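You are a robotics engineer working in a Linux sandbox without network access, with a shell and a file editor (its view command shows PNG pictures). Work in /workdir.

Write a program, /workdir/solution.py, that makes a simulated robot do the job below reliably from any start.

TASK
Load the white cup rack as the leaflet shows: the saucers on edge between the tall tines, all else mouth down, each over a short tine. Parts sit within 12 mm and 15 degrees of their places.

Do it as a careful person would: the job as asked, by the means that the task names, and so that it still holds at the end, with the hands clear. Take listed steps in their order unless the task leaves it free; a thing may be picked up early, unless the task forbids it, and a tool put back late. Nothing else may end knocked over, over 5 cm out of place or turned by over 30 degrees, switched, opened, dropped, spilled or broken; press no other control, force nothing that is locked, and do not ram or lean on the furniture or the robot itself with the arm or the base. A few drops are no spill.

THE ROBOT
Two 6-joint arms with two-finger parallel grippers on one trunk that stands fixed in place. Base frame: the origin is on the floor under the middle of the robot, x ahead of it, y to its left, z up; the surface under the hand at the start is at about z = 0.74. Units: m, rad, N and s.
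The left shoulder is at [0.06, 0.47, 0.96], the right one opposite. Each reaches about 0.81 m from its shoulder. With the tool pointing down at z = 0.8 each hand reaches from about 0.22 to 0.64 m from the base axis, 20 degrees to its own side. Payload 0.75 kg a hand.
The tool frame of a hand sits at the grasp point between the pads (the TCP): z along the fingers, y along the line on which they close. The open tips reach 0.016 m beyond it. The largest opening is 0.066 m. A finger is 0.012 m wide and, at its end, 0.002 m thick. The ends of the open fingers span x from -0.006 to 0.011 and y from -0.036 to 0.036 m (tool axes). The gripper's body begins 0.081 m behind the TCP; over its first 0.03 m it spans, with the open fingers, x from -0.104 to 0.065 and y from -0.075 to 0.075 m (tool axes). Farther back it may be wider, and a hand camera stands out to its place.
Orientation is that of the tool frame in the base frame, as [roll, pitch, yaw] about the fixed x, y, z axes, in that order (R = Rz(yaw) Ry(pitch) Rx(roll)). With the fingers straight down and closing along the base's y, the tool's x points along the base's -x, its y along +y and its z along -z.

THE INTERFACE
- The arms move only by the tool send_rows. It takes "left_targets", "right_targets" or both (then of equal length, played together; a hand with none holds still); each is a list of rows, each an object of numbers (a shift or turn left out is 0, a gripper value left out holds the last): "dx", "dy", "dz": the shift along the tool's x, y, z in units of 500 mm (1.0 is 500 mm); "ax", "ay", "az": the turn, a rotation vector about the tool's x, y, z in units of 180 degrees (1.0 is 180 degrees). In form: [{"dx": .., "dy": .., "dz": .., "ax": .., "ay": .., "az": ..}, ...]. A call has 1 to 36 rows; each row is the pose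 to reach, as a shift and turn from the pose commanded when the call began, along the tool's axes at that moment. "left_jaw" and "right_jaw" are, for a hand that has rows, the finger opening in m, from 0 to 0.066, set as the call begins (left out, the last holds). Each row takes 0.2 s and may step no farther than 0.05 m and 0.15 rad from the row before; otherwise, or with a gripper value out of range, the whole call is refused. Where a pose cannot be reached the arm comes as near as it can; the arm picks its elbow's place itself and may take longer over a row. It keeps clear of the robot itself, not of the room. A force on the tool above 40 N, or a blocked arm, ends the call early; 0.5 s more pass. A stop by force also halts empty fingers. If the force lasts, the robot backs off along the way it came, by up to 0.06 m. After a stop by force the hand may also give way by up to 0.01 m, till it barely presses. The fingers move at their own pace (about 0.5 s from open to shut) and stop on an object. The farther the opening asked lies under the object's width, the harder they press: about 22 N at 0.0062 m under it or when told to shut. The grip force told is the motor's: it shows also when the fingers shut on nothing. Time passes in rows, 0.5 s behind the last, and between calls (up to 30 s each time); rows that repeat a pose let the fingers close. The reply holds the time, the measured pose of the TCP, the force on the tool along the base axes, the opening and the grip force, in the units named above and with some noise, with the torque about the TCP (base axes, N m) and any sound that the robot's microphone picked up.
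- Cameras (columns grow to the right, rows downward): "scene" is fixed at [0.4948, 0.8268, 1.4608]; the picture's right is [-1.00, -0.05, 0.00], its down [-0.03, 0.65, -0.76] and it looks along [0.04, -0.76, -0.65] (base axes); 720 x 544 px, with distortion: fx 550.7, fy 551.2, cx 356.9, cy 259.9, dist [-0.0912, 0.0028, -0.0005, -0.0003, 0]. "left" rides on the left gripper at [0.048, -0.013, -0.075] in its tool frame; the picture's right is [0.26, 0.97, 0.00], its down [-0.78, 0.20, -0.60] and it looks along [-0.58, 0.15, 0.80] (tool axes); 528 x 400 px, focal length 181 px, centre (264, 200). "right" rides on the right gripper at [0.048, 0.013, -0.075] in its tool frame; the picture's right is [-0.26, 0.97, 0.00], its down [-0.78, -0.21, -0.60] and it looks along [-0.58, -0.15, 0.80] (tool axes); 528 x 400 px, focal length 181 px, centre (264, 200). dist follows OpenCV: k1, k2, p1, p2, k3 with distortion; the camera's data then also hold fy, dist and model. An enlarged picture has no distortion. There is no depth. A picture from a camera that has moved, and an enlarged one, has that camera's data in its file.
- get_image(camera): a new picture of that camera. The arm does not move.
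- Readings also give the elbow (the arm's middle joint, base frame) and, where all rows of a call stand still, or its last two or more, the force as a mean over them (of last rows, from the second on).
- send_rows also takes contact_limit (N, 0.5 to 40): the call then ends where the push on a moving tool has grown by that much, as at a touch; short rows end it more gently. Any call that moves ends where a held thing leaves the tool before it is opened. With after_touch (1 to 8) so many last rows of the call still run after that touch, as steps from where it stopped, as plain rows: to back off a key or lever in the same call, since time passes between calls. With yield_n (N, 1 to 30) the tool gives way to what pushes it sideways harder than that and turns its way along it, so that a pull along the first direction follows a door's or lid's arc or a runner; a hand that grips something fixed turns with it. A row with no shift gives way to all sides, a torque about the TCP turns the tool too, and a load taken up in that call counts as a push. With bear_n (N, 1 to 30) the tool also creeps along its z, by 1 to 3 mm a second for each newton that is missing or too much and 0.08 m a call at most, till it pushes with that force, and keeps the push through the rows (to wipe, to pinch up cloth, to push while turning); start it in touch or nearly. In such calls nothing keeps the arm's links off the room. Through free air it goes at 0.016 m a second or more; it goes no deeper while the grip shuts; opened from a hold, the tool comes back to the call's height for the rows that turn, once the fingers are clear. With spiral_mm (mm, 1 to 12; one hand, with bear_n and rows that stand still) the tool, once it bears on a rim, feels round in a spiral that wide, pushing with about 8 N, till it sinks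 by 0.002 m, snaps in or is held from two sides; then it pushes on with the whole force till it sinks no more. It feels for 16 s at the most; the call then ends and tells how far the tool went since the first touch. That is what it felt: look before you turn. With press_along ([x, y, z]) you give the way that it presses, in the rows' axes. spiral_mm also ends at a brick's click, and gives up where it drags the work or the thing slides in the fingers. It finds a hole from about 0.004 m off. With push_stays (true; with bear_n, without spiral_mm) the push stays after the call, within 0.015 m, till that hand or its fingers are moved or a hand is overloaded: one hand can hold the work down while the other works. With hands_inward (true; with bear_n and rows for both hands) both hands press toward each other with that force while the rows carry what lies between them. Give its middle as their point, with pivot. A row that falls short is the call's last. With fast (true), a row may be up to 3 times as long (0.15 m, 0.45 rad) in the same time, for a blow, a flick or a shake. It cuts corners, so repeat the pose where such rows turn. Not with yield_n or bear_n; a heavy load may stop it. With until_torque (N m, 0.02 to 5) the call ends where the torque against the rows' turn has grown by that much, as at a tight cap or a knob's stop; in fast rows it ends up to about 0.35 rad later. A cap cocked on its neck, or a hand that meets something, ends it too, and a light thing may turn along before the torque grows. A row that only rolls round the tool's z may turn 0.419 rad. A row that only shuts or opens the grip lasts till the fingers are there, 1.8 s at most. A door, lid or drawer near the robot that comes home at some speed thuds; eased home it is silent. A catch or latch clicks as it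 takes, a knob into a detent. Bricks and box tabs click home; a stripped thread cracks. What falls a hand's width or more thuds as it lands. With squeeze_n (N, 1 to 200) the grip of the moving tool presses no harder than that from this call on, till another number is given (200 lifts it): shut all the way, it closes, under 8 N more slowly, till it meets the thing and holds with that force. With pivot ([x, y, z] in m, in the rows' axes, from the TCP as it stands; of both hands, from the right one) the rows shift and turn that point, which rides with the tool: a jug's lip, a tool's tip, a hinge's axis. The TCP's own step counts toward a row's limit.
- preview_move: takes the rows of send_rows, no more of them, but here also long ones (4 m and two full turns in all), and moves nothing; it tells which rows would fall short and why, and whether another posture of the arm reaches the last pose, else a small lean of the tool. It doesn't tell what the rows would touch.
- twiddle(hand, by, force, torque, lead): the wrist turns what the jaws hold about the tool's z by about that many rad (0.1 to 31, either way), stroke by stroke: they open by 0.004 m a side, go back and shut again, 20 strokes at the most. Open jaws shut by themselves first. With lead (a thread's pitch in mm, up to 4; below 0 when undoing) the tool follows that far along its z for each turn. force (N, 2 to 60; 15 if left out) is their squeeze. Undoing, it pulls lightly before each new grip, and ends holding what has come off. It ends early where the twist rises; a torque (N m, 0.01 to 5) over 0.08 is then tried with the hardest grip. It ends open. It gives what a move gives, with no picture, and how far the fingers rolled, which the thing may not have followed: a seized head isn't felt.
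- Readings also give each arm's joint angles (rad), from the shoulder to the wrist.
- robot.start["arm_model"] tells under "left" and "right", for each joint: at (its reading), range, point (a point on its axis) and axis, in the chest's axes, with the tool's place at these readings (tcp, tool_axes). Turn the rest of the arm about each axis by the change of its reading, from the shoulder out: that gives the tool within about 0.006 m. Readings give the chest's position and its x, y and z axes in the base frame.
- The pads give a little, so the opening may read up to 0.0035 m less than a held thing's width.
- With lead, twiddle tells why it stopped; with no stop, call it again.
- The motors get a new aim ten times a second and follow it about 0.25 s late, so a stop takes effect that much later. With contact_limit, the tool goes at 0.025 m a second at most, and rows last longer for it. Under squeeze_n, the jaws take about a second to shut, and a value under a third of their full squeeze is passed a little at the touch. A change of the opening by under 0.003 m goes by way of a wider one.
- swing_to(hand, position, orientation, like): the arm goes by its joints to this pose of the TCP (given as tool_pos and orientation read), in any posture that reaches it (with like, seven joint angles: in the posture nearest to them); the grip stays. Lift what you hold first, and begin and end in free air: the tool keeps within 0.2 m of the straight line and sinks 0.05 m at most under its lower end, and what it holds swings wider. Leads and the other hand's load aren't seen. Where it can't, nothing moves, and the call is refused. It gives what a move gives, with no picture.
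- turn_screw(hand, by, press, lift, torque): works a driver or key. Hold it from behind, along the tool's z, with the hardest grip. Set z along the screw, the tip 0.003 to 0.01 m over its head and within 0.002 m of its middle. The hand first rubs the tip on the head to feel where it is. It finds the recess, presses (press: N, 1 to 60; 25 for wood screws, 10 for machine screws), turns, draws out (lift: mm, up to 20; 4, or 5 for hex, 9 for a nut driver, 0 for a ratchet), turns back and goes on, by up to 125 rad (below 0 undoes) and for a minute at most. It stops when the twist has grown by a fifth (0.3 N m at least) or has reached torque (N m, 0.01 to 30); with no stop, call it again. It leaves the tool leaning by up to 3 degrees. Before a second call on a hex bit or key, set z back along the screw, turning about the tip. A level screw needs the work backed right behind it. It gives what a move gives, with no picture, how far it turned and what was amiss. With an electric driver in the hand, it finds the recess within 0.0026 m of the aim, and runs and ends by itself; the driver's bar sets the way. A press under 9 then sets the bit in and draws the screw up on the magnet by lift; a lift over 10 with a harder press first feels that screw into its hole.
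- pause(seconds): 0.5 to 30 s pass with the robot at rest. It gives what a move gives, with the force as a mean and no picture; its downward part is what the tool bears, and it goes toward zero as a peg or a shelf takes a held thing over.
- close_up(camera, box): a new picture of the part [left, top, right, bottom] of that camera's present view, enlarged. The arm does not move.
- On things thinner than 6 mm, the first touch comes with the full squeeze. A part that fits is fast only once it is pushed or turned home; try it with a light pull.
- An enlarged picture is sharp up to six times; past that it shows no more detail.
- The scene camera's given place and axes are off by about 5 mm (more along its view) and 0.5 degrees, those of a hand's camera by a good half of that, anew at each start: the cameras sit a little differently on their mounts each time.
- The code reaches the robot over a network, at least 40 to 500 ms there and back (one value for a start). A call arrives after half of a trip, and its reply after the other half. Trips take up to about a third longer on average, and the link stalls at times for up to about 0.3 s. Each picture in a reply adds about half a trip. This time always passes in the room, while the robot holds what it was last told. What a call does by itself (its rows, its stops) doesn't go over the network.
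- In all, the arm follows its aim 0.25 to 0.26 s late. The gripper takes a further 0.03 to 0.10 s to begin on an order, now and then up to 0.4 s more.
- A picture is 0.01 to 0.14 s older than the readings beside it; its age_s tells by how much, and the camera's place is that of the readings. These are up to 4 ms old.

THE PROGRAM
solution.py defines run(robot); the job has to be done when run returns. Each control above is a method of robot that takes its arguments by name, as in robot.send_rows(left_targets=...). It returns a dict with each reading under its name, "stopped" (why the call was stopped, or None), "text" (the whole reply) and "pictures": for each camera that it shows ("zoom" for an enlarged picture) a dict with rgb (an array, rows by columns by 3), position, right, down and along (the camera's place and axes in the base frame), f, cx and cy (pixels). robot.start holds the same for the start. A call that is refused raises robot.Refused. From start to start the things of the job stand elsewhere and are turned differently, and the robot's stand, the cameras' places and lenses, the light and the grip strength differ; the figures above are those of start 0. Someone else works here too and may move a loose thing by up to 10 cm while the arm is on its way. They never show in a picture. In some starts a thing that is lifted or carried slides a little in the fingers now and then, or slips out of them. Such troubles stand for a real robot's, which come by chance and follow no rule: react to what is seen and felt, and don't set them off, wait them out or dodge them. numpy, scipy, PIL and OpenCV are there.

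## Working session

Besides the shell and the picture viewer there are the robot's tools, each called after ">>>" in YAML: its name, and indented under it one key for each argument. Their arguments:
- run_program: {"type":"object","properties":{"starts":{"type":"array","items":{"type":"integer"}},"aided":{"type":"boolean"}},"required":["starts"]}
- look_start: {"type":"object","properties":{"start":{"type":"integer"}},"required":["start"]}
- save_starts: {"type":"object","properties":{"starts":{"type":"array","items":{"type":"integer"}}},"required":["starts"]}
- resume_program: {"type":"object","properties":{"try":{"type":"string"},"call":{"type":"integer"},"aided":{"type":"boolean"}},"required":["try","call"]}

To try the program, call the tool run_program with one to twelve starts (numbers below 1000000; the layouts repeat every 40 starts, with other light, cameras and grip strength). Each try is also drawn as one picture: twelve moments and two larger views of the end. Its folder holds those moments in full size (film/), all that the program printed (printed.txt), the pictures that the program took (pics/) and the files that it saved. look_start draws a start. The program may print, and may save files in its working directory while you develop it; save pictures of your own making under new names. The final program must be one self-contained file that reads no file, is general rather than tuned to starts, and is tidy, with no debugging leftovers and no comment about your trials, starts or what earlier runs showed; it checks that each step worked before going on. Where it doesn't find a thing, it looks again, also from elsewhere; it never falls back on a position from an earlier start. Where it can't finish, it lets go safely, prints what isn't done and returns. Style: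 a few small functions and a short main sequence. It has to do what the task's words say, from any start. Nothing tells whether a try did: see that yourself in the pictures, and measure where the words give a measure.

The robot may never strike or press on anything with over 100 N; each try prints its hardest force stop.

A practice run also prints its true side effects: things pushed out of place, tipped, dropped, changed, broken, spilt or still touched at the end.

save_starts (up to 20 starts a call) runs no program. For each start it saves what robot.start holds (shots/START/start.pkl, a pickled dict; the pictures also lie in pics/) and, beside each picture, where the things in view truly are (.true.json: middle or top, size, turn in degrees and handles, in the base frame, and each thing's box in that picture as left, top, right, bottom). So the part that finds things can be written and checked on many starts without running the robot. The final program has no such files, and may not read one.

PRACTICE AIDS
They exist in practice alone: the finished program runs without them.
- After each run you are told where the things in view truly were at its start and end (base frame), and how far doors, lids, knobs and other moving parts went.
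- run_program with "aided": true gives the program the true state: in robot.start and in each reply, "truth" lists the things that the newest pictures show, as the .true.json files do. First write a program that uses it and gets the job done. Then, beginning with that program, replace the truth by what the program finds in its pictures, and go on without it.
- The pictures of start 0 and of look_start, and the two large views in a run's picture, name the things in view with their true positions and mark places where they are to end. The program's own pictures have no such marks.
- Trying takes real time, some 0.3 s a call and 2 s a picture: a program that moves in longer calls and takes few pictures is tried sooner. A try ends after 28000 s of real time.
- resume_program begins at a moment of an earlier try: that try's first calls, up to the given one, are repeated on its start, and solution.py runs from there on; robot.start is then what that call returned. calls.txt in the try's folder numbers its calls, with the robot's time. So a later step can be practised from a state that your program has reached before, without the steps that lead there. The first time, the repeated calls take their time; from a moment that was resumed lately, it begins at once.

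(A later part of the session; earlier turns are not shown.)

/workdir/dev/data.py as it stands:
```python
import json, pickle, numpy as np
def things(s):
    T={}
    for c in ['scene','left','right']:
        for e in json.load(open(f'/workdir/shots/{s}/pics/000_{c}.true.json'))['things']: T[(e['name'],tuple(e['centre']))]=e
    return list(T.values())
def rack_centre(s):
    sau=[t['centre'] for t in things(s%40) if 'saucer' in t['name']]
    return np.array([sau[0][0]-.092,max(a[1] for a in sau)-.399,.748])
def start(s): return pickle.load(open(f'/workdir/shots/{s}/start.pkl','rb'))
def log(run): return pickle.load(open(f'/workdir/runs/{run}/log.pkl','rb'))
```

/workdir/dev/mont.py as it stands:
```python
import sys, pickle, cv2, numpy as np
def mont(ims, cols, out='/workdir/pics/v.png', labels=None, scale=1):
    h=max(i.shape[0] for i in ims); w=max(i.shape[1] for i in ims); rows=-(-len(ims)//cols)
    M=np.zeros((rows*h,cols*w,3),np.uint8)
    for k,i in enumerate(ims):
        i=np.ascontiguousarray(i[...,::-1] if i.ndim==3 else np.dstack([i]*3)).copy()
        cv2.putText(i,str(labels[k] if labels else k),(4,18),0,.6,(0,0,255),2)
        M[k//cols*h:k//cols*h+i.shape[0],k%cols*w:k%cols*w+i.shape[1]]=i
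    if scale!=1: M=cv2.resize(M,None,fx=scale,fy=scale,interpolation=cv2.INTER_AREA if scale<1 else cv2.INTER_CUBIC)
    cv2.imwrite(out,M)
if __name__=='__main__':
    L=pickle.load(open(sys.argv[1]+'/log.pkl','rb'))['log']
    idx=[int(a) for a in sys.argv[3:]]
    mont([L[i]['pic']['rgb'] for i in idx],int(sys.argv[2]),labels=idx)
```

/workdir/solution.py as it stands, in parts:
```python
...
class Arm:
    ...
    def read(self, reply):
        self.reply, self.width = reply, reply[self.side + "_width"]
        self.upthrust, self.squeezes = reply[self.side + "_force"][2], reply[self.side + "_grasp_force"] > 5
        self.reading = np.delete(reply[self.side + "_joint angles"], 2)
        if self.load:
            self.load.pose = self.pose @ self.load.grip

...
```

>>> run_program:
  starts: [442,445,454,464,466,471,473,474,477,479]

```text
start 442: the program ran to its end; ended at 2159 s after 914 calls; force stops 0; side effects: none; picture: runs/033_start442/film.png
truly, at the start (base frame, m): espresso saucer middle [0.62, 0.299, 0.808], turned -90.0 degrees; espresso saucer middle [0.62, 0.253, 0.808], turned -90.0 degrees; espresso saucer middle [0.62, 0.207, 0.808], turned -90.0 degrees; espresso saucer middle [0.62, 0.161, 0.808], turned -90.0 degrees; espresso cup middle [0.505, 0.28, 0.775], turned -90.0 degrees; espresso cup middle [0.505, 0.185, 0.775], turned -90.0 degrees; espresso cup middle [0.413, 0.28, 0.775], turned -90.0 degrees; espresso cup middle [0.413, 0.185, 0.775], turned -90.0 degrees; shot glass middle [0.781, -0.527, 0.76], turned 93.0 degrees; shot glass middle [0.624, -0.395, 0.778], turned 48.0 degrees; shot glass middle [0.436, -0.601, 0.77], turned -53.0 degrees; shot glass middle [0.586, -0.502, 0.778], turned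 31.0 degrees; egg cup middle [0.488, -0.38, 0.77], turned -90.0 degrees; egg cup middle [0.478, -0.465, 0.77], turned 102.0 degrees; egg cup middle [0.424, -0.379, 0.77], turned -7.0 degrees; egg cup middle [0.406, -0.472, 0.77], turned -90.0 degrees
truly, at the end (base frame, m): espresso saucer middle [0.604, -0.086, 0.818], turned 0.0 degrees; espresso saucer middle [0.604, 0.048, 0.817], turned -2.0 degrees; espresso saucer middle [0.604, -0.041, 0.817], turned 1.0 degrees; espresso saucer middle [0.604, 0.004, 0.817], turned 0.0 degrees; espresso cup middle [0.429, 0.043, 0.783], turned 179.0 degrees; espresso cup middle [0.496, -0.046, 0.783], turned 152.0 degrees; espresso cup middle [0.43, -0.048, 0.783], turned 155.0 degrees; espresso cup middle [0.496, 0.04, 0.783], turned -164.0 degrees; shot glass middle [0.562, -0.242, 0.786], turned -109.0 degrees; shot glass middle [0.627, -0.24, 0.786], turned -1.0 degrees; shot glass middle [0.629, -0.163, 0.786], turned -101.0 degrees; shot glass middle [0.563, -0.164, 0.786], turned 10.0 degrees; egg cup middle [0.496, -0.165, 0.778], turned 120.0 degrees; egg cup middle [0.497, -0.241, 0.778], turned -151.0 degrees; egg cup middle [0.43, -0.165, 0.778], turned 14.0 degrees; egg cup middle [0.432, -0.244, 0.778], turned -37.0 degrees
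the saucer has been moved
the saucer has been moved

start 445: the program ran to its end; ended at 1899 s after 930 calls; force stops 0; side effects: none; picture: runs/033_start445/film.png
truly, at the start (base frame, m): espresso saucer middle [0.62, 0.449, 0.808], turned -90.0 degrees; espresso saucer middle [0.62, 0.403, 0.808], turned -90.0 degrees; espresso saucer middle [0.62, 0.357, 0.808], turned -90.0 degrees; espresso saucer middle [0.62, 0.311, 0.808], turned -90.0 degrees; espresso cup middle [0.505, 0.43, 0.775], turned -90.0 degrees; espresso cup middle [0.505, 0.335, 0.775], turned -90.0 degrees; espresso cup middle [0.413, 0.43, 0.775], turned -90.0 degrees; espresso cup middle [0.418, 0.342, 0.775], turned -37.0 degrees; shot glass middle [0.691, -0.288, 0.778], turned 159.0 degrees; shot glass middle [0.346, -0.446, 0.76], turned 165.0 degrees; shot glass middle [0.555, -0.381, 0.778], turned -160.0 degrees; shot glass middle [0.715, -0.458, 0.76], turned 18.0 degrees; egg cup middle [0.502, -0.234, 0.77], turned -38.0 degrees; egg cup middle [0.495, -0.311, 0.77], turned 100.0 degrees; egg cup middle [0.407, -0.214, 0.77], turned -130.0 degrees; egg cup middle [0.406, -0.322, 0.77], turned -90.0 degrees
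truly, at the end (base frame, m): espresso saucer middle [0.604, 0.154, 0.817], turned -4.0 degrees; espresso saucer middle [0.604, 0.109, 0.817], turned -1.0 degrees; espresso saucer middle [0.604, 0.064, 0.817], turned -1.0 degrees; espresso saucer middle [0.604, 0.199, 0.818], turned -3.0 degrees; espresso cup middle [0.495, 0.19, 0.783], turned 19.0 degrees; espresso cup middle [0.498, 0.103, 0.783], turned -149.0 degrees; espresso cup middle [0.43, 0.192, 0.783], turned -74.0 degrees; espresso cup middle [0.431, 0.104, 0.783], turned 163.0 degrees; shot glass middle [0.564, -0.092, 0.786], turned 68.0 degrees; shot glass middle [0.63, -0.092, 0.786], turned 128.0 degrees; shot glass middle [0.56, -0.016, 0.786], turned 84.0 degrees; shot glass middle [0.632, -0.015, 0.786], turned 31.0 degrees; egg cup middle [0.43, -0.015, 0.778], turned -42.0 degrees; egg cup middle [0.495, -0.014, 0.778], turned -166.0 degrees; egg cup middle [0.43, -0.091, 0.778], turned 126.0 degrees; egg cup middle [0.498, -0.093, 0.778], turned -38.0 degrees
the espresso cup has been moved

start 454: the program ran to its end; ended at 2267 s after 983 calls; force stops 0; side effects: none; picture: runs/033_start454/film.png
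truly, at the start (base frame, m): espresso saucer middle [0.62, 0.299, 0.808], turned -90.0 degrees; espresso saucer middle [0.62, 0.253, 0.808], turned -90.0 degrees; espresso saucer middle [0.62, 0.207, 0.808], turned -90.0 degrees; espresso saucer middle [0.62, 0.161, 0.808], turned -90.0 degrees; espresso cup middle [0.505, 0.28, 0.775], turned -90.0 degrees; espresso cup middle [0.505, 0.185, 0.775], turned -90.0 degrees; espresso cup middle [0.413, 0.28, 0.775], turned -90.0 degrees; espresso cup middle [0.413, 0.185, 0.775], turned -90.0 degrees; shot glass middle [0.635, -0.339, 0.778], turned -81.0 degrees; shot glass middle [0.469, -0.53, 0.778], turned -179.0 degrees; shot glass middle [0.673, -0.605, 0.76], turned -132.0 degrees; shot glass middle [0.635, -0.414, 0.778], turned 73.0 degrees; egg cup middle [0.488, -0.38, 0.77], turned -90.0 degrees; egg cup middle [0.502, -0.457, 0.77], turned -66.0 degrees; egg cup middle [0.406, -0.38, 0.77], turned -90.0 degrees; egg cup middle [0.406, -0.472, 0.77], turned -90.0 degrees
truly, at the end (base frame, m): espresso saucer middle [0.604, -0.041, 0.817], turned 1.0 degrees; espresso saucer middle [0.604, 0.004, 0.818], turned -180.0 degrees; espresso saucer middle [0.604, -0.086, 0.817], turned 0.0 degrees; espresso saucer middle [0.604, 0.049, 0.817], turned -3.0 degrees; espresso cup middle [0.431, -0.046, 0.783], turned 163.0 degrees; espresso cup middle [0.496, 0.04, 0.783], turned -145.0 degrees; espresso cup middle [0.431, 0.043, 0.783], turned -178.0 degrees; espresso cup middle [0.497, -0.047, 0.783], turned 124.0 degrees; shot glass middle [0.567, -0.241, 0.786], turned 151.0 degrees; shot glass middle [0.634, -0.241, 0.786], turned 166.0 degrees; shot glass middle [0.631, -0.164, 0.786], turned 40.0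 degrees; shot glass middle [0.565, -0.164, 0.786], turned 160.0 degrees; egg cup middle [0.432, -0.166, 0.778], turned -17.0 degrees; egg cup middle [0.433, -0.243, 0.778], turned 51.0 degrees; egg cup middle [0.499, -0.166, 0.778], turned 146.0 degrees; egg cup middle [0.496, -0.242, 0.778], turned -158.0 degrees

start 464: the program ran to its end; ended at 2180 s after 985 calls; force stops 0; side effects: none; picture: runs/033_start464/film.png
truly, at the start (base frame, m): espresso saucer middle [0.67, 0.399, 0.808], turned -90.0 degrees; espresso saucer middle [0.67, 0.353, 0.808], turned -90.0 degrees; espresso saucer middle [0.67, 0.307, 0.808], turned -90.0 degrees; espresso saucer middle [0.67, 0.261, 0.808], turned -90.0 degrees; espresso cup middle [0.555, 0.38, 0.775], turned -90.0 degrees; espresso cup middle [0.555, 0.285, 0.775], turned -90.0 degrees; espresso cup middle [0.486, 0.377, 0.775], turned -92.0 degrees; espresso cup middle [0.463, 0.285, 0.775], turned -90.0 degrees; shot glass middle [0.699, -0.322, 0.778], turned -165.0 degrees; shot glass middle [0.643, -0.528, 0.77], turned 120.0 degrees; shot glass middle [0.623, -0.275, 0.778], turned -90.0 degrees; shot glass middle [0.529, -0.468, 0.77], turned -93.0 degrees; egg cup middle [0.535, -0.264, 0.77], turned 156.0 degrees; egg cup middle [0.533, -0.389, 0.77], turned 14.0 degrees; egg cup middle [0.439, -0.258, 0.77], turned 149.0 degrees; egg cup middle [0.45, -0.386, 0.77], turned -121.0 degrees
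truly, at the end (base frame, m): espresso saucer middle [0.654, 0.057, 0.817], turned -2.0 degrees; espresso saucer middle [0.654, 0.149, 0.817], turned -4.0 degrees; espresso saucer middle [0.654, 0.014, 0.817], turned -178.0 degrees; espresso saucer middle [0.654, 0.104, 0.818], turned -6.0 degrees; espresso cup middle [0.548, 0.052, 0.783], turned -128.0 degrees; espresso cup middle [0.482, 0.053, 0.783], turned 157.0 degrees; espresso cup middle [0.546, 0.142, 0.783], turned 22.0 degrees; espresso cup middle [0.479, 0.141, 0.783], turned -90.0 degrees; shot glass middle [0.612, -0.144, 0.786], turned -97.0 degrees; shot glass middle [0.678, -0.143, 0.786], turned -54.0 degrees; shot glass middle [0.614, -0.066, 0.786], turned 101.0 degrees; shot glass middle [0.678, -0.064, 0.786], turned -130.0 degrees; egg cup middle [0.481, -0.144, 0.778], turned 93.0 degrees; egg cup middle [0.546, -0.143, 0.778], turned 149.0 degrees; egg cup middle [0.481, -0.066, 0.778], turned 63.0 degrees; egg cup middle [0.546, -0.065, 0.778], turned -24.0 degrees

start 466: the program ran to its end; ended at 1838 s after 859 calls; force stops 0; side effects: none; picture: runs/033_start466/film.png
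truly, at the start (base frame, m): espresso saucer middle [0.52, 0.449, 0.808], turned -90.0 degrees; espresso saucer middle [0.52, 0.403, 0.808], turned -90.0 degrees; espresso saucer middle [0.52, 0.357, 0.808], turned -90.0 degrees; espresso saucer middle [0.52, 0.311, 0.808], turned -90.0 degrees; espresso cup middle [0.405, 0.43, 0.775], turned -90.0 degrees; espresso cup middle [0.405, 0.335, 0.775], turned -90.0 degrees; espresso cup middle [0.313, 0.43, 0.775], turned -90.0 degrees; espresso cup middle [0.296, 0.341, 0.775], turned -125.0 degrees; shot glass middle [0.486, -0.378, 0.778], turned -119.0 degrees; shot glass middle [0.757, -0.336, 0.77], turned -174.0 degrees; shot glass middle [0.656, -0.009, 0.766], turned -27.0 degrees; shot glass middle [0.693, -0.24, 0.77], turned 175.0 degrees; egg cup middle [0.388, -0.23, 0.77], turned -90.0 degrees; egg cup middle [0.388, -0.322, 0.77], turned -90.0 degrees; egg cup middle [0.306, -0.23, 0.77], turned -90.0 degrees; egg cup middle [0.306, -0.322, 0.77], turned -90.0 degrees
truly, at the end (base frame, m): espresso saucer middle [0.504, 0.108, 0.817], turned -4.0 degrees; espresso saucer middle [0.504, 0.154, 0.817], turned -4.0 degrees; espresso saucer middle [0.504, 0.064, 0.817], turned -4.0 degrees; espresso saucer middle [0.504, 0.199, 0.817], turned -7.0 degrees; espresso cup middle [0.396, 0.189, 0.783], turned 34.0 degrees; espresso cup middle [0.397, 0.103, 0.783], turned -175.0 degrees; espresso cup middle [0.33, 0.193, 0.783], turned 17.0 degrees; espresso cup middle [0.332, 0.104, 0.783], turned 170.0 degrees; shot glass middle [0.53, -0.091, 0.786], turned 122.0 degrees; shot glass middle [0.463, -0.093, 0.786], turned 99.0 degrees; shot glass middle [0.528, -0.012, 0.786], turned 95.0 degrees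; shot glass middle [0.463, -0.012, 0.786], turned 89.0 degrees; egg cup middle [0.396, -0.094, 0.778], turned -26.0 degrees; egg cup middle [0.395, -0.015, 0.778], turned -40.0 degrees; egg cup middle [0.33, -0.016, 0.778], turned 57.0 degrees; egg cup middle [0.332, -0.092, 0.778], turned -84.0 degrees

start 471: the program ran to its end; ended at 2335 s after 922 calls; force stops 0; side effects: none; picture: runs/033_start471/film.png
truly, at the start (base frame, m): espresso saucer middle [0.62, 0.349, 0.808], turned -90.0 degrees; espresso saucer middle [0.62, 0.303, 0.808], turned -90.0 degrees; espresso saucer middle [0.62, 0.257, 0.808], turned -90.0 degrees; espresso saucer middle [0.62, 0.211, 0.808], turned -90.0 degrees; espresso cup middle [0.505, 0.33, 0.775], turned -90.0 degrees; espresso cup middle [0.505, 0.235, 0.775], turned -90.0 degrees; espresso cup middle [0.413, 0.33, 0.775], turned -90.0 degrees; espresso cup middle [0.413, 0.235, 0.775], turned -90.0 degrees; shot glass middle [0.606, -0.333, 0.778], turned -125.0 degrees; shot glass middle [0.78, -0.276, 0.76], turned -109.0 degrees; shot glass middle [0.634, -0.565, 0.77], turned -107.0 degrees; shot glass middle [0.673, -0.41, 0.778], turned 42.0 degrees; egg cup middle [0.488, -0.33, 0.77], turned -90.0 degrees; egg cup middle [0.488, -0.422, 0.77], turned -90.0 degrees; egg cup middle [0.388, -0.344, 0.77], turned -41.0 degrees; egg cup middle [0.406, -0.422, 0.77], turned -90.0 degrees
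truly, at the end (base frame, m): espresso saucer middle [0.604, -0.036, 0.817], turned 0.0 degrees; espresso saucer middle [0.604, 0.009, 0.817], turned 1.0 degrees; espresso saucer middle [0.604, 0.054, 0.818], turned -2.0 degrees; espresso saucer middle [0.604, 0.099, 0.817], turned -16.0 degrees; espresso cup middle [0.432, 0.091, 0.783], turned -128.0 degrees; espresso cup middle [0.495, 0.092, 0.783], turned -48.0 degrees; espresso cup middle [0.43, 0.006, 0.783], turned 161.0 degrees; espresso cup middle [0.496, 0.002, 0.783], turned -133.0 degrees; shot glass middle [0.628, -0.114, 0.786], turned -93.0 degrees; shot glass middle [0.631, -0.19, 0.786], turned 140.0 degrees; shot glass middle [0.562, -0.192, 0.786], turned 159.0 degrees; shot glass middle [0.562, -0.114, 0.786], turned -11.0 degrees; egg cup middle [0.498, -0.116, 0.778], turned -28.0 degrees; egg cup middle [0.496, -0.191, 0.778], turned 162.0 degrees; egg cup middle [0.43, -0.191, 0.778], turned -89.0 degrees; egg cup middle [0.43, -0.114, 0.778], turned 88.0 degrees
the espresso cup has been moved

start 473: the program ran to its end; ended at 1922 s after 872 calls; force stops 0; side effects: none; picture: runs/033_start473/film.png
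truly, at the start (base frame, m): espresso saucer middle [0.62, 0.449, 0.808], turned -90.0 degrees; espresso saucer middle [0.62, 0.403, 0.808], turned -90.0 degrees; espresso saucer middle [0.62, 0.357, 0.808], turned -90.0 degrees; espresso saucer middle [0.62, 0.311, 0.808], turned -90.0 degrees; espresso cup middle [0.505, 0.43, 0.775], turned -90.0 degrees; espresso cup middle [0.518, 0.327, 0.775], turned 2.0 degrees; espresso cup middle [0.413, 0.43, 0.775], turned -90.0 degrees; espresso cup middle [0.413, 0.335, 0.775], turned -90.0 degrees; shot glass middle [0.777, -0.323, 0.76], turned 80.0 degrees; shot glass middle [0.643, -0.378, 0.778], turned -52.0 degrees; shot glass middle [0.596, -0.182, 0.778], turned -22.0 degrees; shot glass middle [0.401, -0.428, 0.77], turned -69.0 degrees; egg cup middle [0.488, -0.23, 0.77], turned -90.0 degrees; egg cup middle [0.488, -0.322, 0.77], turned -90.0 degrees; egg cup middle [0.406, -0.23, 0.77], turned -90.0 degrees; egg cup middle [0.388, -0.341, 0.77], turned 112.0 degrees
truly, at the end (base frame, m): espresso saucer middle [0.604, 0.109, 0.817], turned -2.0 degrees; espresso saucer middle [0.604, 0.064, 0.817], turned -1.0 degrees; espresso saucer middle [0.604, 0.199, 0.817], turned -4.0 degrees; espresso saucer middle [0.604, 0.154, 0.817], turned -26.0 degrees; espresso cup middle [0.432, 0.193, 0.783], turned 34.0 degrees; espresso cup middle [0.497, 0.103, 0.783], turned 119.0 degrees; espresso cup middle [0.43, 0.106, 0.783], turned 95.0 degrees; espresso cup middle [0.496, 0.19, 0.783], turned 79.0 degrees; shot glass middle [0.63, -0.016, 0.786], turned -94.0 degrees; shot glass middle [0.562, -0.014, 0.786], turned -16.0 degrees; shot glass middle [0.563, -0.092, 0.786], turned -146.0 degrees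; shot glass middle [0.629, -0.092, 0.786], turned 121.0 degrees; egg cup middle [0.496, -0.093, 0.778], turned -38.0 degrees; egg cup middle [0.431, -0.093, 0.778], turned 106.0 degrees; egg cup middle [0.43, -0.012, 0.778], turned 25.0 degrees; egg cup middle [0.495, -0.014, 0.778], turned 179.0 degrees
the espresso cup has been moved

start 474: the program ran to its end; ended at 1945 s after 922 calls; force stops 0; side effects: none; picture: runs/033_start474/film.png
truly, at the start (base frame, m): espresso saucer middle [0.57, 0.299, 0.808], turned -90.0 degrees; espresso saucer middle [0.57, 0.253, 0.808], turned -90.0 degrees; espresso saucer middle [0.57, 0.207, 0.808], turned -90.0 degrees; espresso saucer middle [0.57, 0.161, 0.808], turned -90.0 degrees; espresso cup middle [0.455, 0.28, 0.775], turned -90.0 degrees; espresso cup middle [0.455, 0.185, 0.775], turned -90.0 degrees; espresso cup middle [0.381, 0.277, 0.775], turned 179.0 degrees; espresso cup middle [0.363, 0.185, 0.775], turned -90.0 degrees; shot glass middle [0.507, -0.464, 0.778], turned 66.0 degrees; shot glass middle [0.405, -0.572, 0.77], turned -100.0 degrees; shot glass middle [0.603, -0.509, 0.778], turned 152.0 degrees; shot glass middle [0.741, -0.457, 0.77], turned 2.0 degrees; egg cup middle [0.438, -0.38, 0.77], turned -90.0 degrees; egg cup middle [0.423, -0.454, 0.77], turned -104.0 degrees; egg cup middle [0.356, -0.38, 0.77], turned -90.0 degrees; egg cup middle [0.337, -0.475, 0.77], turned -13.0 degrees
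truly, at the end (base frame, m): espresso saucer middle [0.554, -0.041, 0.817], turned 0.0 degrees; espresso saucer middle [0.554, -0.086, 0.817], turned -1.0 degrees; espresso saucer middle [0.554, 0.003, 0.817], turned -1.0 degrees; espresso saucer middle [0.554, 0.049, 0.817], turned -6.0 degrees; espresso cup middle [0.445, 0.043, 0.783], turned -168.0 degrees; espresso cup middle [0.447, -0.046, 0.783], turned 161.0 degrees; espresso cup middle [0.38, 0.041, 0.783], turned -84.0 degrees; espresso cup middle [0.381, -0.047, 0.783], turned -10.0 degrees; shot glass middle [0.512, -0.164, 0.786], turned -26.0 degrees; shot glass middle [0.579, -0.165, 0.786], turned 127.0 degrees; shot glass middle [0.581, -0.24, 0.786], turned -15.0 degrees; shot glass middle [0.513, -0.241, 0.786], turned -104.0 degrees; egg cup middle [0.449, -0.243, 0.778], turned 69.0 degrees; egg cup middle [0.446, -0.164, 0.778], turned -176.0 degrees; egg cup middle [0.381, -0.164, 0.778], turned 108.0 degrees; egg cup middle [0.382, -0.242, 0.778], turned -165.0 degrees
the espresso cup has been moved

start 477: the program ran to its end; ended at 1799 s after 844 calls; force stops 0; side effects: none; picture: runs/033_start477/film.png
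truly, at the start (base frame, m): espresso saucer middle [0.57, 0.449, 0.808], turned -90.0 degrees; espresso saucer middle [0.57, 0.403, 0.808], turned -90.0 degrees; espresso saucer middle [0.57, 0.357, 0.808], turned -90.0 degrees; espresso saucer middle [0.57, 0.311, 0.808], turned -90.0 degrees; espresso cup middle [0.455, 0.43, 0.775], turned -90.0 degrees; espresso cup middle [0.443, 0.351, 0.775], turned -132.0 degrees; espresso cup middle [0.34, 0.435, 0.775], turned -73.0 degrees; espresso cup middle [0.363, 0.335, 0.775], turned -90.0 degrees; shot glass middle [0.603, -0.331, 0.778], turned -127.0 degrees; shot glass middle [0.538, -0.236, 0.778], turned 143.0 degrees; shot glass middle [0.509, -0.448, 0.76], turned 8.0 degrees; shot glass middle [0.609, -0.453, 0.77], turned -146.0 degrees; egg cup middle [0.429, -0.248, 0.77], turned -60.0 degrees; egg cup middle [0.438, -0.322, 0.77], turned -90.0 degrees; egg cup middle [0.356, -0.23, 0.77], turned -90.0 degrees; egg cup middle [0.342, -0.303, 0.77], turned 88.0 degrees
truly, at the end (base frame, m): espresso saucer middle [0.554, 0.154, 0.817], turned -3.0 degrees; espresso saucer middle [0.554, 0.064, 0.817], turned -3.0 degrees; espresso saucer middle [0.554, 0.198, 0.817], turned -15.0 degrees; espresso cup middle [0.379, 0.194, 0.783], turned -50.0 degrees; espresso cup middle [0.381, 0.104, 0.783], turned 64.0 degrees; espresso cup middle [0.446, 0.103, 0.783], turned -159.0 degrees; espresso cup middle [0.446, 0.192, 0.783], turned -59.0 degrees; shot glass middle [0.512, -0.015, 0.786], turned 26.0 degrees; shot glass middle [0.515, -0.092, 0.786], turned -50.0 degrees; shot glass middle [0.579, -0.015, 0.786], turned -57.0 degrees; shot glass middle [0.578, -0.092, 0.786], turned 19.0 degrees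; egg cup middle [0.445, -0.093, 0.778], turned -47.0 degrees; egg cup middle [0.446, -0.015, 0.778], turned 12.0 degrees; egg cup middle [0.381, -0.014, 0.778], turned -156.0 degrees; egg cup middle [0.379, -0.092, 0.778], turned -157.0 degrees
the espresso cup has been moved

start 479: the program ran to its end; ended at 1864 s after 858 calls; force stops 0; side effects: none; picture: runs/033_start479/film.png
truly, at the start (base frame, m): espresso saucer middle [0.57, 0.399, 0.808], turned -90.0 degrees; espresso saucer middle [0.57, 0.353, 0.808], turned -90.0 degrees; espresso saucer middle [0.57, 0.307, 0.808], turned -90.0 degrees; espresso saucer middle [0.57, 0.261, 0.808], turned -90.0 degrees; espresso cup middle [0.455, 0.38, 0.775], turned -90.0 degrees; espresso cup middle [0.459, 0.304, 0.775], turned 99.0 degrees; espresso cup middle [0.38, 0.378, 0.775], turned 1.0 degrees; espresso cup middle [0.373, 0.293, 0.775], turned 50.0 degrees; shot glass middle [0.535, -0.501, 0.76], turned 180.0 degrees; shot glass middle [0.62, -0.291, 0.778], turned -7.0 degrees; shot glass middle [0.593, -0.358, 0.778], turned -98.0 degrees; shot glass middle [0.42, -0.503, 0.77], turned 57.0 degrees; egg cup middle [0.438, -0.28, 0.77], turned -90.0 degrees; egg cup middle [0.452, -0.369, 0.77], turned -177.0 degrees; egg cup middle [0.365, -0.29, 0.77], turned 57.0 degrees; egg cup middle [0.356, -0.372, 0.77], turned -90.0 degrees
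truly, at the end (base frame, m): espresso saucer middle [0.554, 0.059, 0.817], turned -4.0 degrees; espresso saucer middle [0.554, 0.013, 0.818], turned -3.0 degrees; espresso saucer middle [0.554, 0.149, 0.817], turned -6.0 degrees; espresso saucer middle [0.554, 0.104, 0.817], turned -7.0 degrees; espresso cup middle [0.447, 0.141, 0.783], turned 54.0 degrees; espresso cup middle [0.445, 0.051, 0.783], turned -16.0 degrees; espresso cup middle [0.381, 0.142, 0.783], turned 2.0 degrees; espresso cup middle [0.381, 0.052, 0.783], turned 26.0 degrees; shot glass middle [0.578, -0.068, 0.786], turned 85.0 degrees; shot glass middle [0.511, -0.068, 0.786], turned -27.0 degrees; shot glass middle [0.512, -0.144, 0.786], turned -37.0 degrees; shot glass middle [0.574, -0.142, 0.786], turned -3.0 degrees; egg cup middle [0.445, -0.142, 0.778], turned 62.0 degrees; egg cup middle [0.444, -0.065, 0.778], turned 50.0 degrees; egg cup middle [0.378, -0.065, 0.778], turned -134.0 degrees; egg cup middle [0.38, -0.142, 0.778], turned -45.0 degrees
```

```bash
cd /workdir; export OMP_NUM_THREADS=1 OPENBLAS_NUM_THREADS=1; cmp solution.py runs/033_start477/solution.py && echo "same as tried"; grep -n -i "truth\|open(\|pickle\|imwrite\|debug\|TODO\|start [0-9]" solution.py; awk 'length>120' solution.py | wc -l; head -22 solution.py; python3 -m pyflakes solution.py 2>&1 | head -3
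cat > /tmp/a.py <<'E'
exec(open('/workdir/dev/lib.py').read())
def files(run): return sorted(glob.glob('/workdir/runs/%s/pics/*zoom*.png'%run),key=lambda f:int(f.split('/')[-1].split('_')[0]))
rd=lambda f:cv2.resize(cv2.imread(f)[...,::-1],(400,303))
ims=[rd(f) for f in files('033_start477')[-8:-6]]
for r in sorted(glob.glob('/workdir/runs/033_*')): ims.append(rd(files(r.split('/')[-1])[-3]))
mont(ims,4)
E
python3 /tmp/a.py
```

```text
same as tried
0
"""Load the cup rack: saucers into the slots, cups, glasses and egg cups mouth down over their tines."""
from contextlib import suppress
from copy import copy
from functools import cache
from itertools import product

import cv2
import numpy as np
from scipy.optimize import least_squares
from scipy.spatial import cKDTree
from scipy.spatial.transform import Rotation

X, Y, Z = np.eye(3)


class Trouble(Exception):
    """A step did not work."""


class Hopeless(Trouble):
    """Another attempt would not do better."""
python3.13: No module named pyflakes
```

View /workdir/pics/v.png

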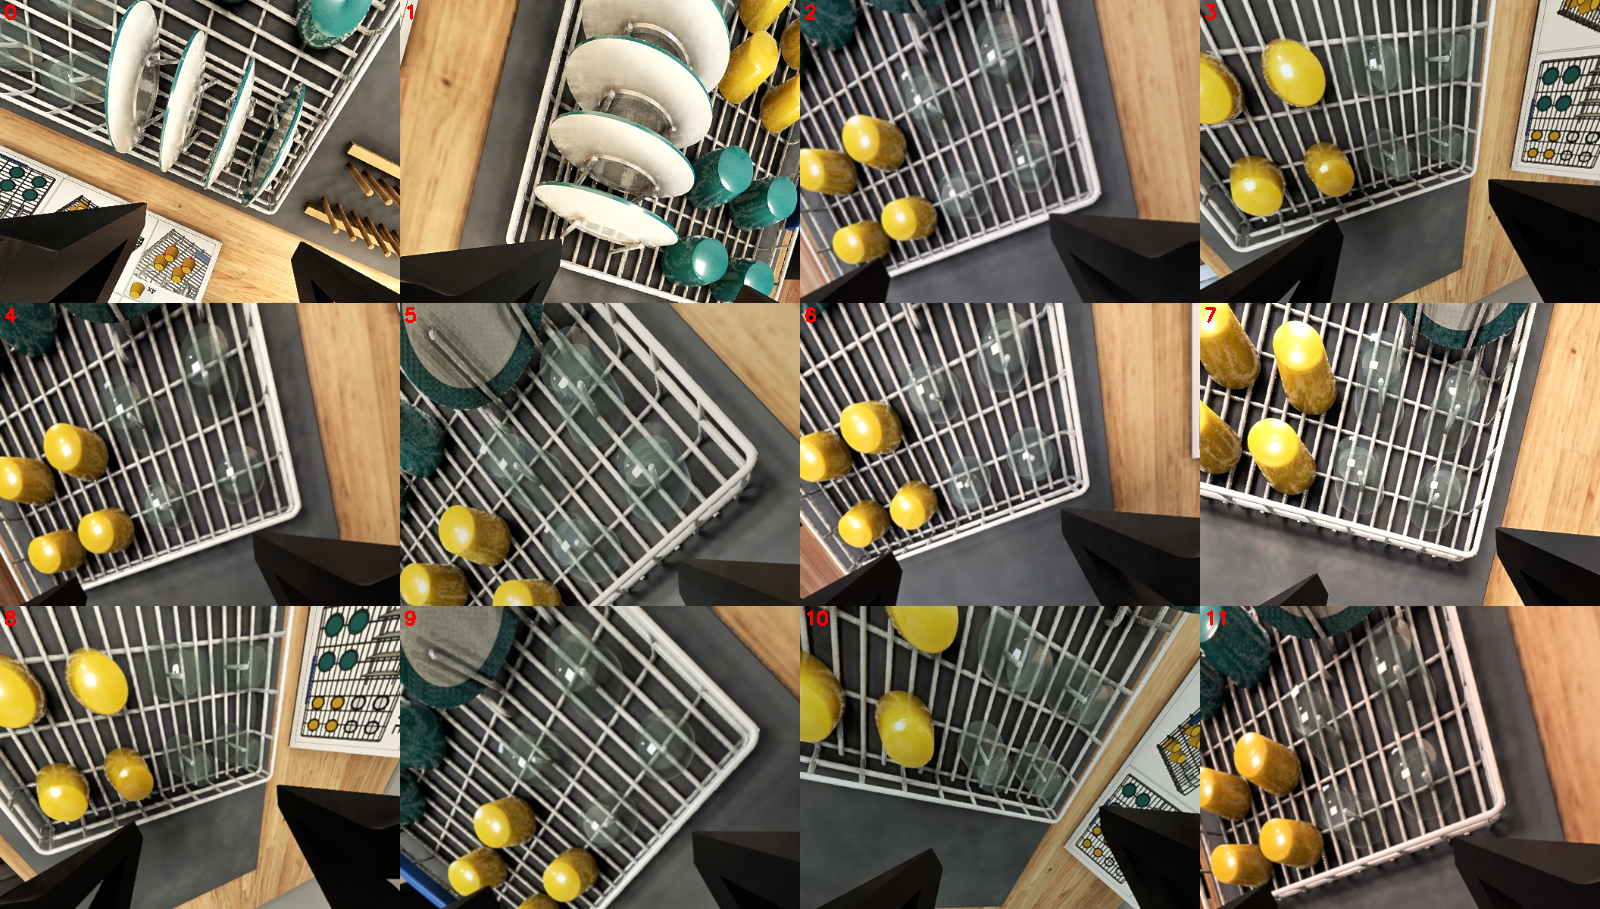

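View /workdir/runs/033_start442/film.png

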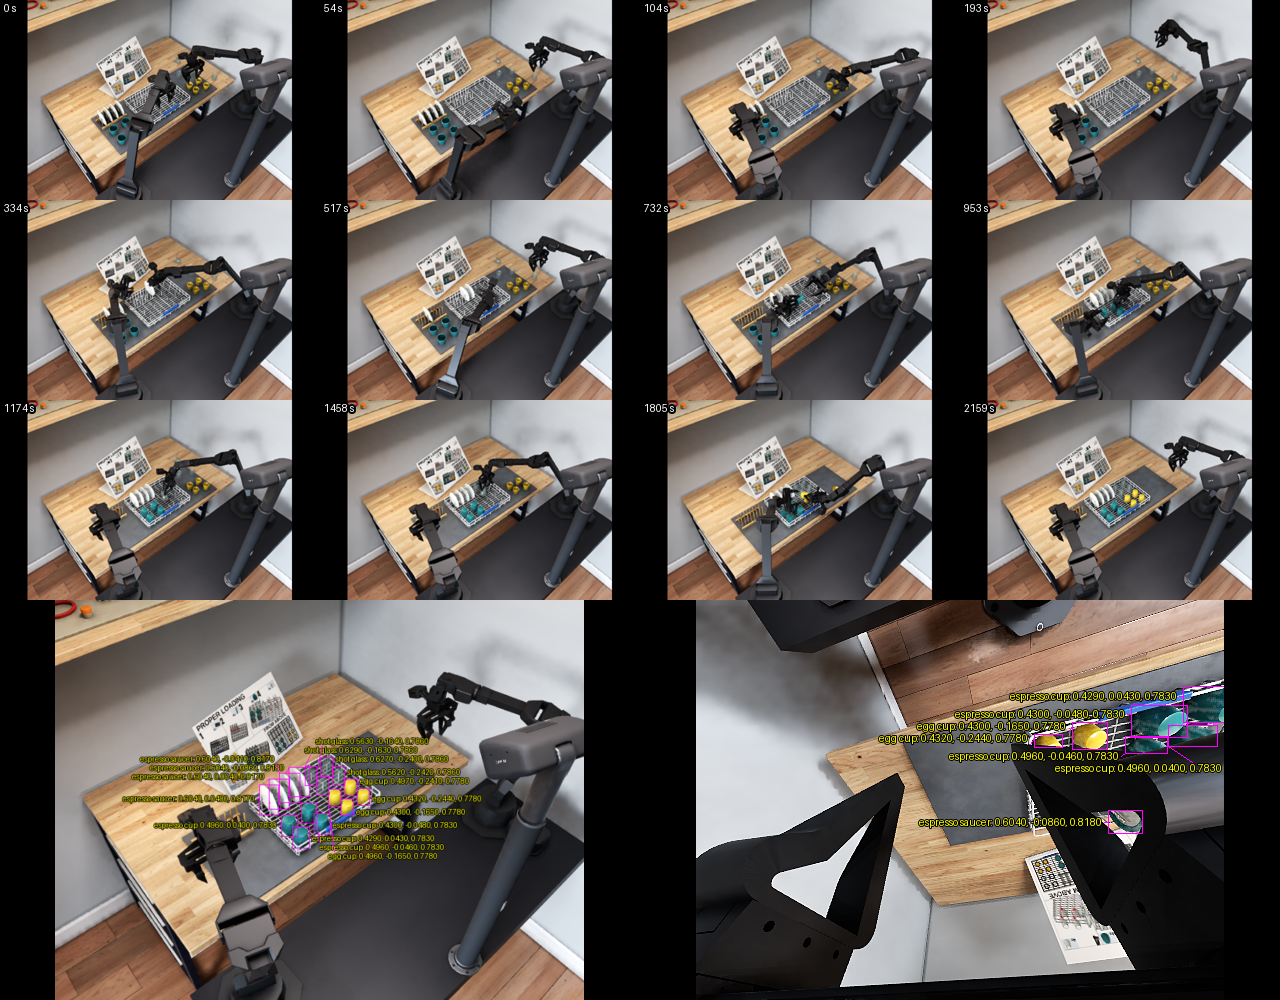

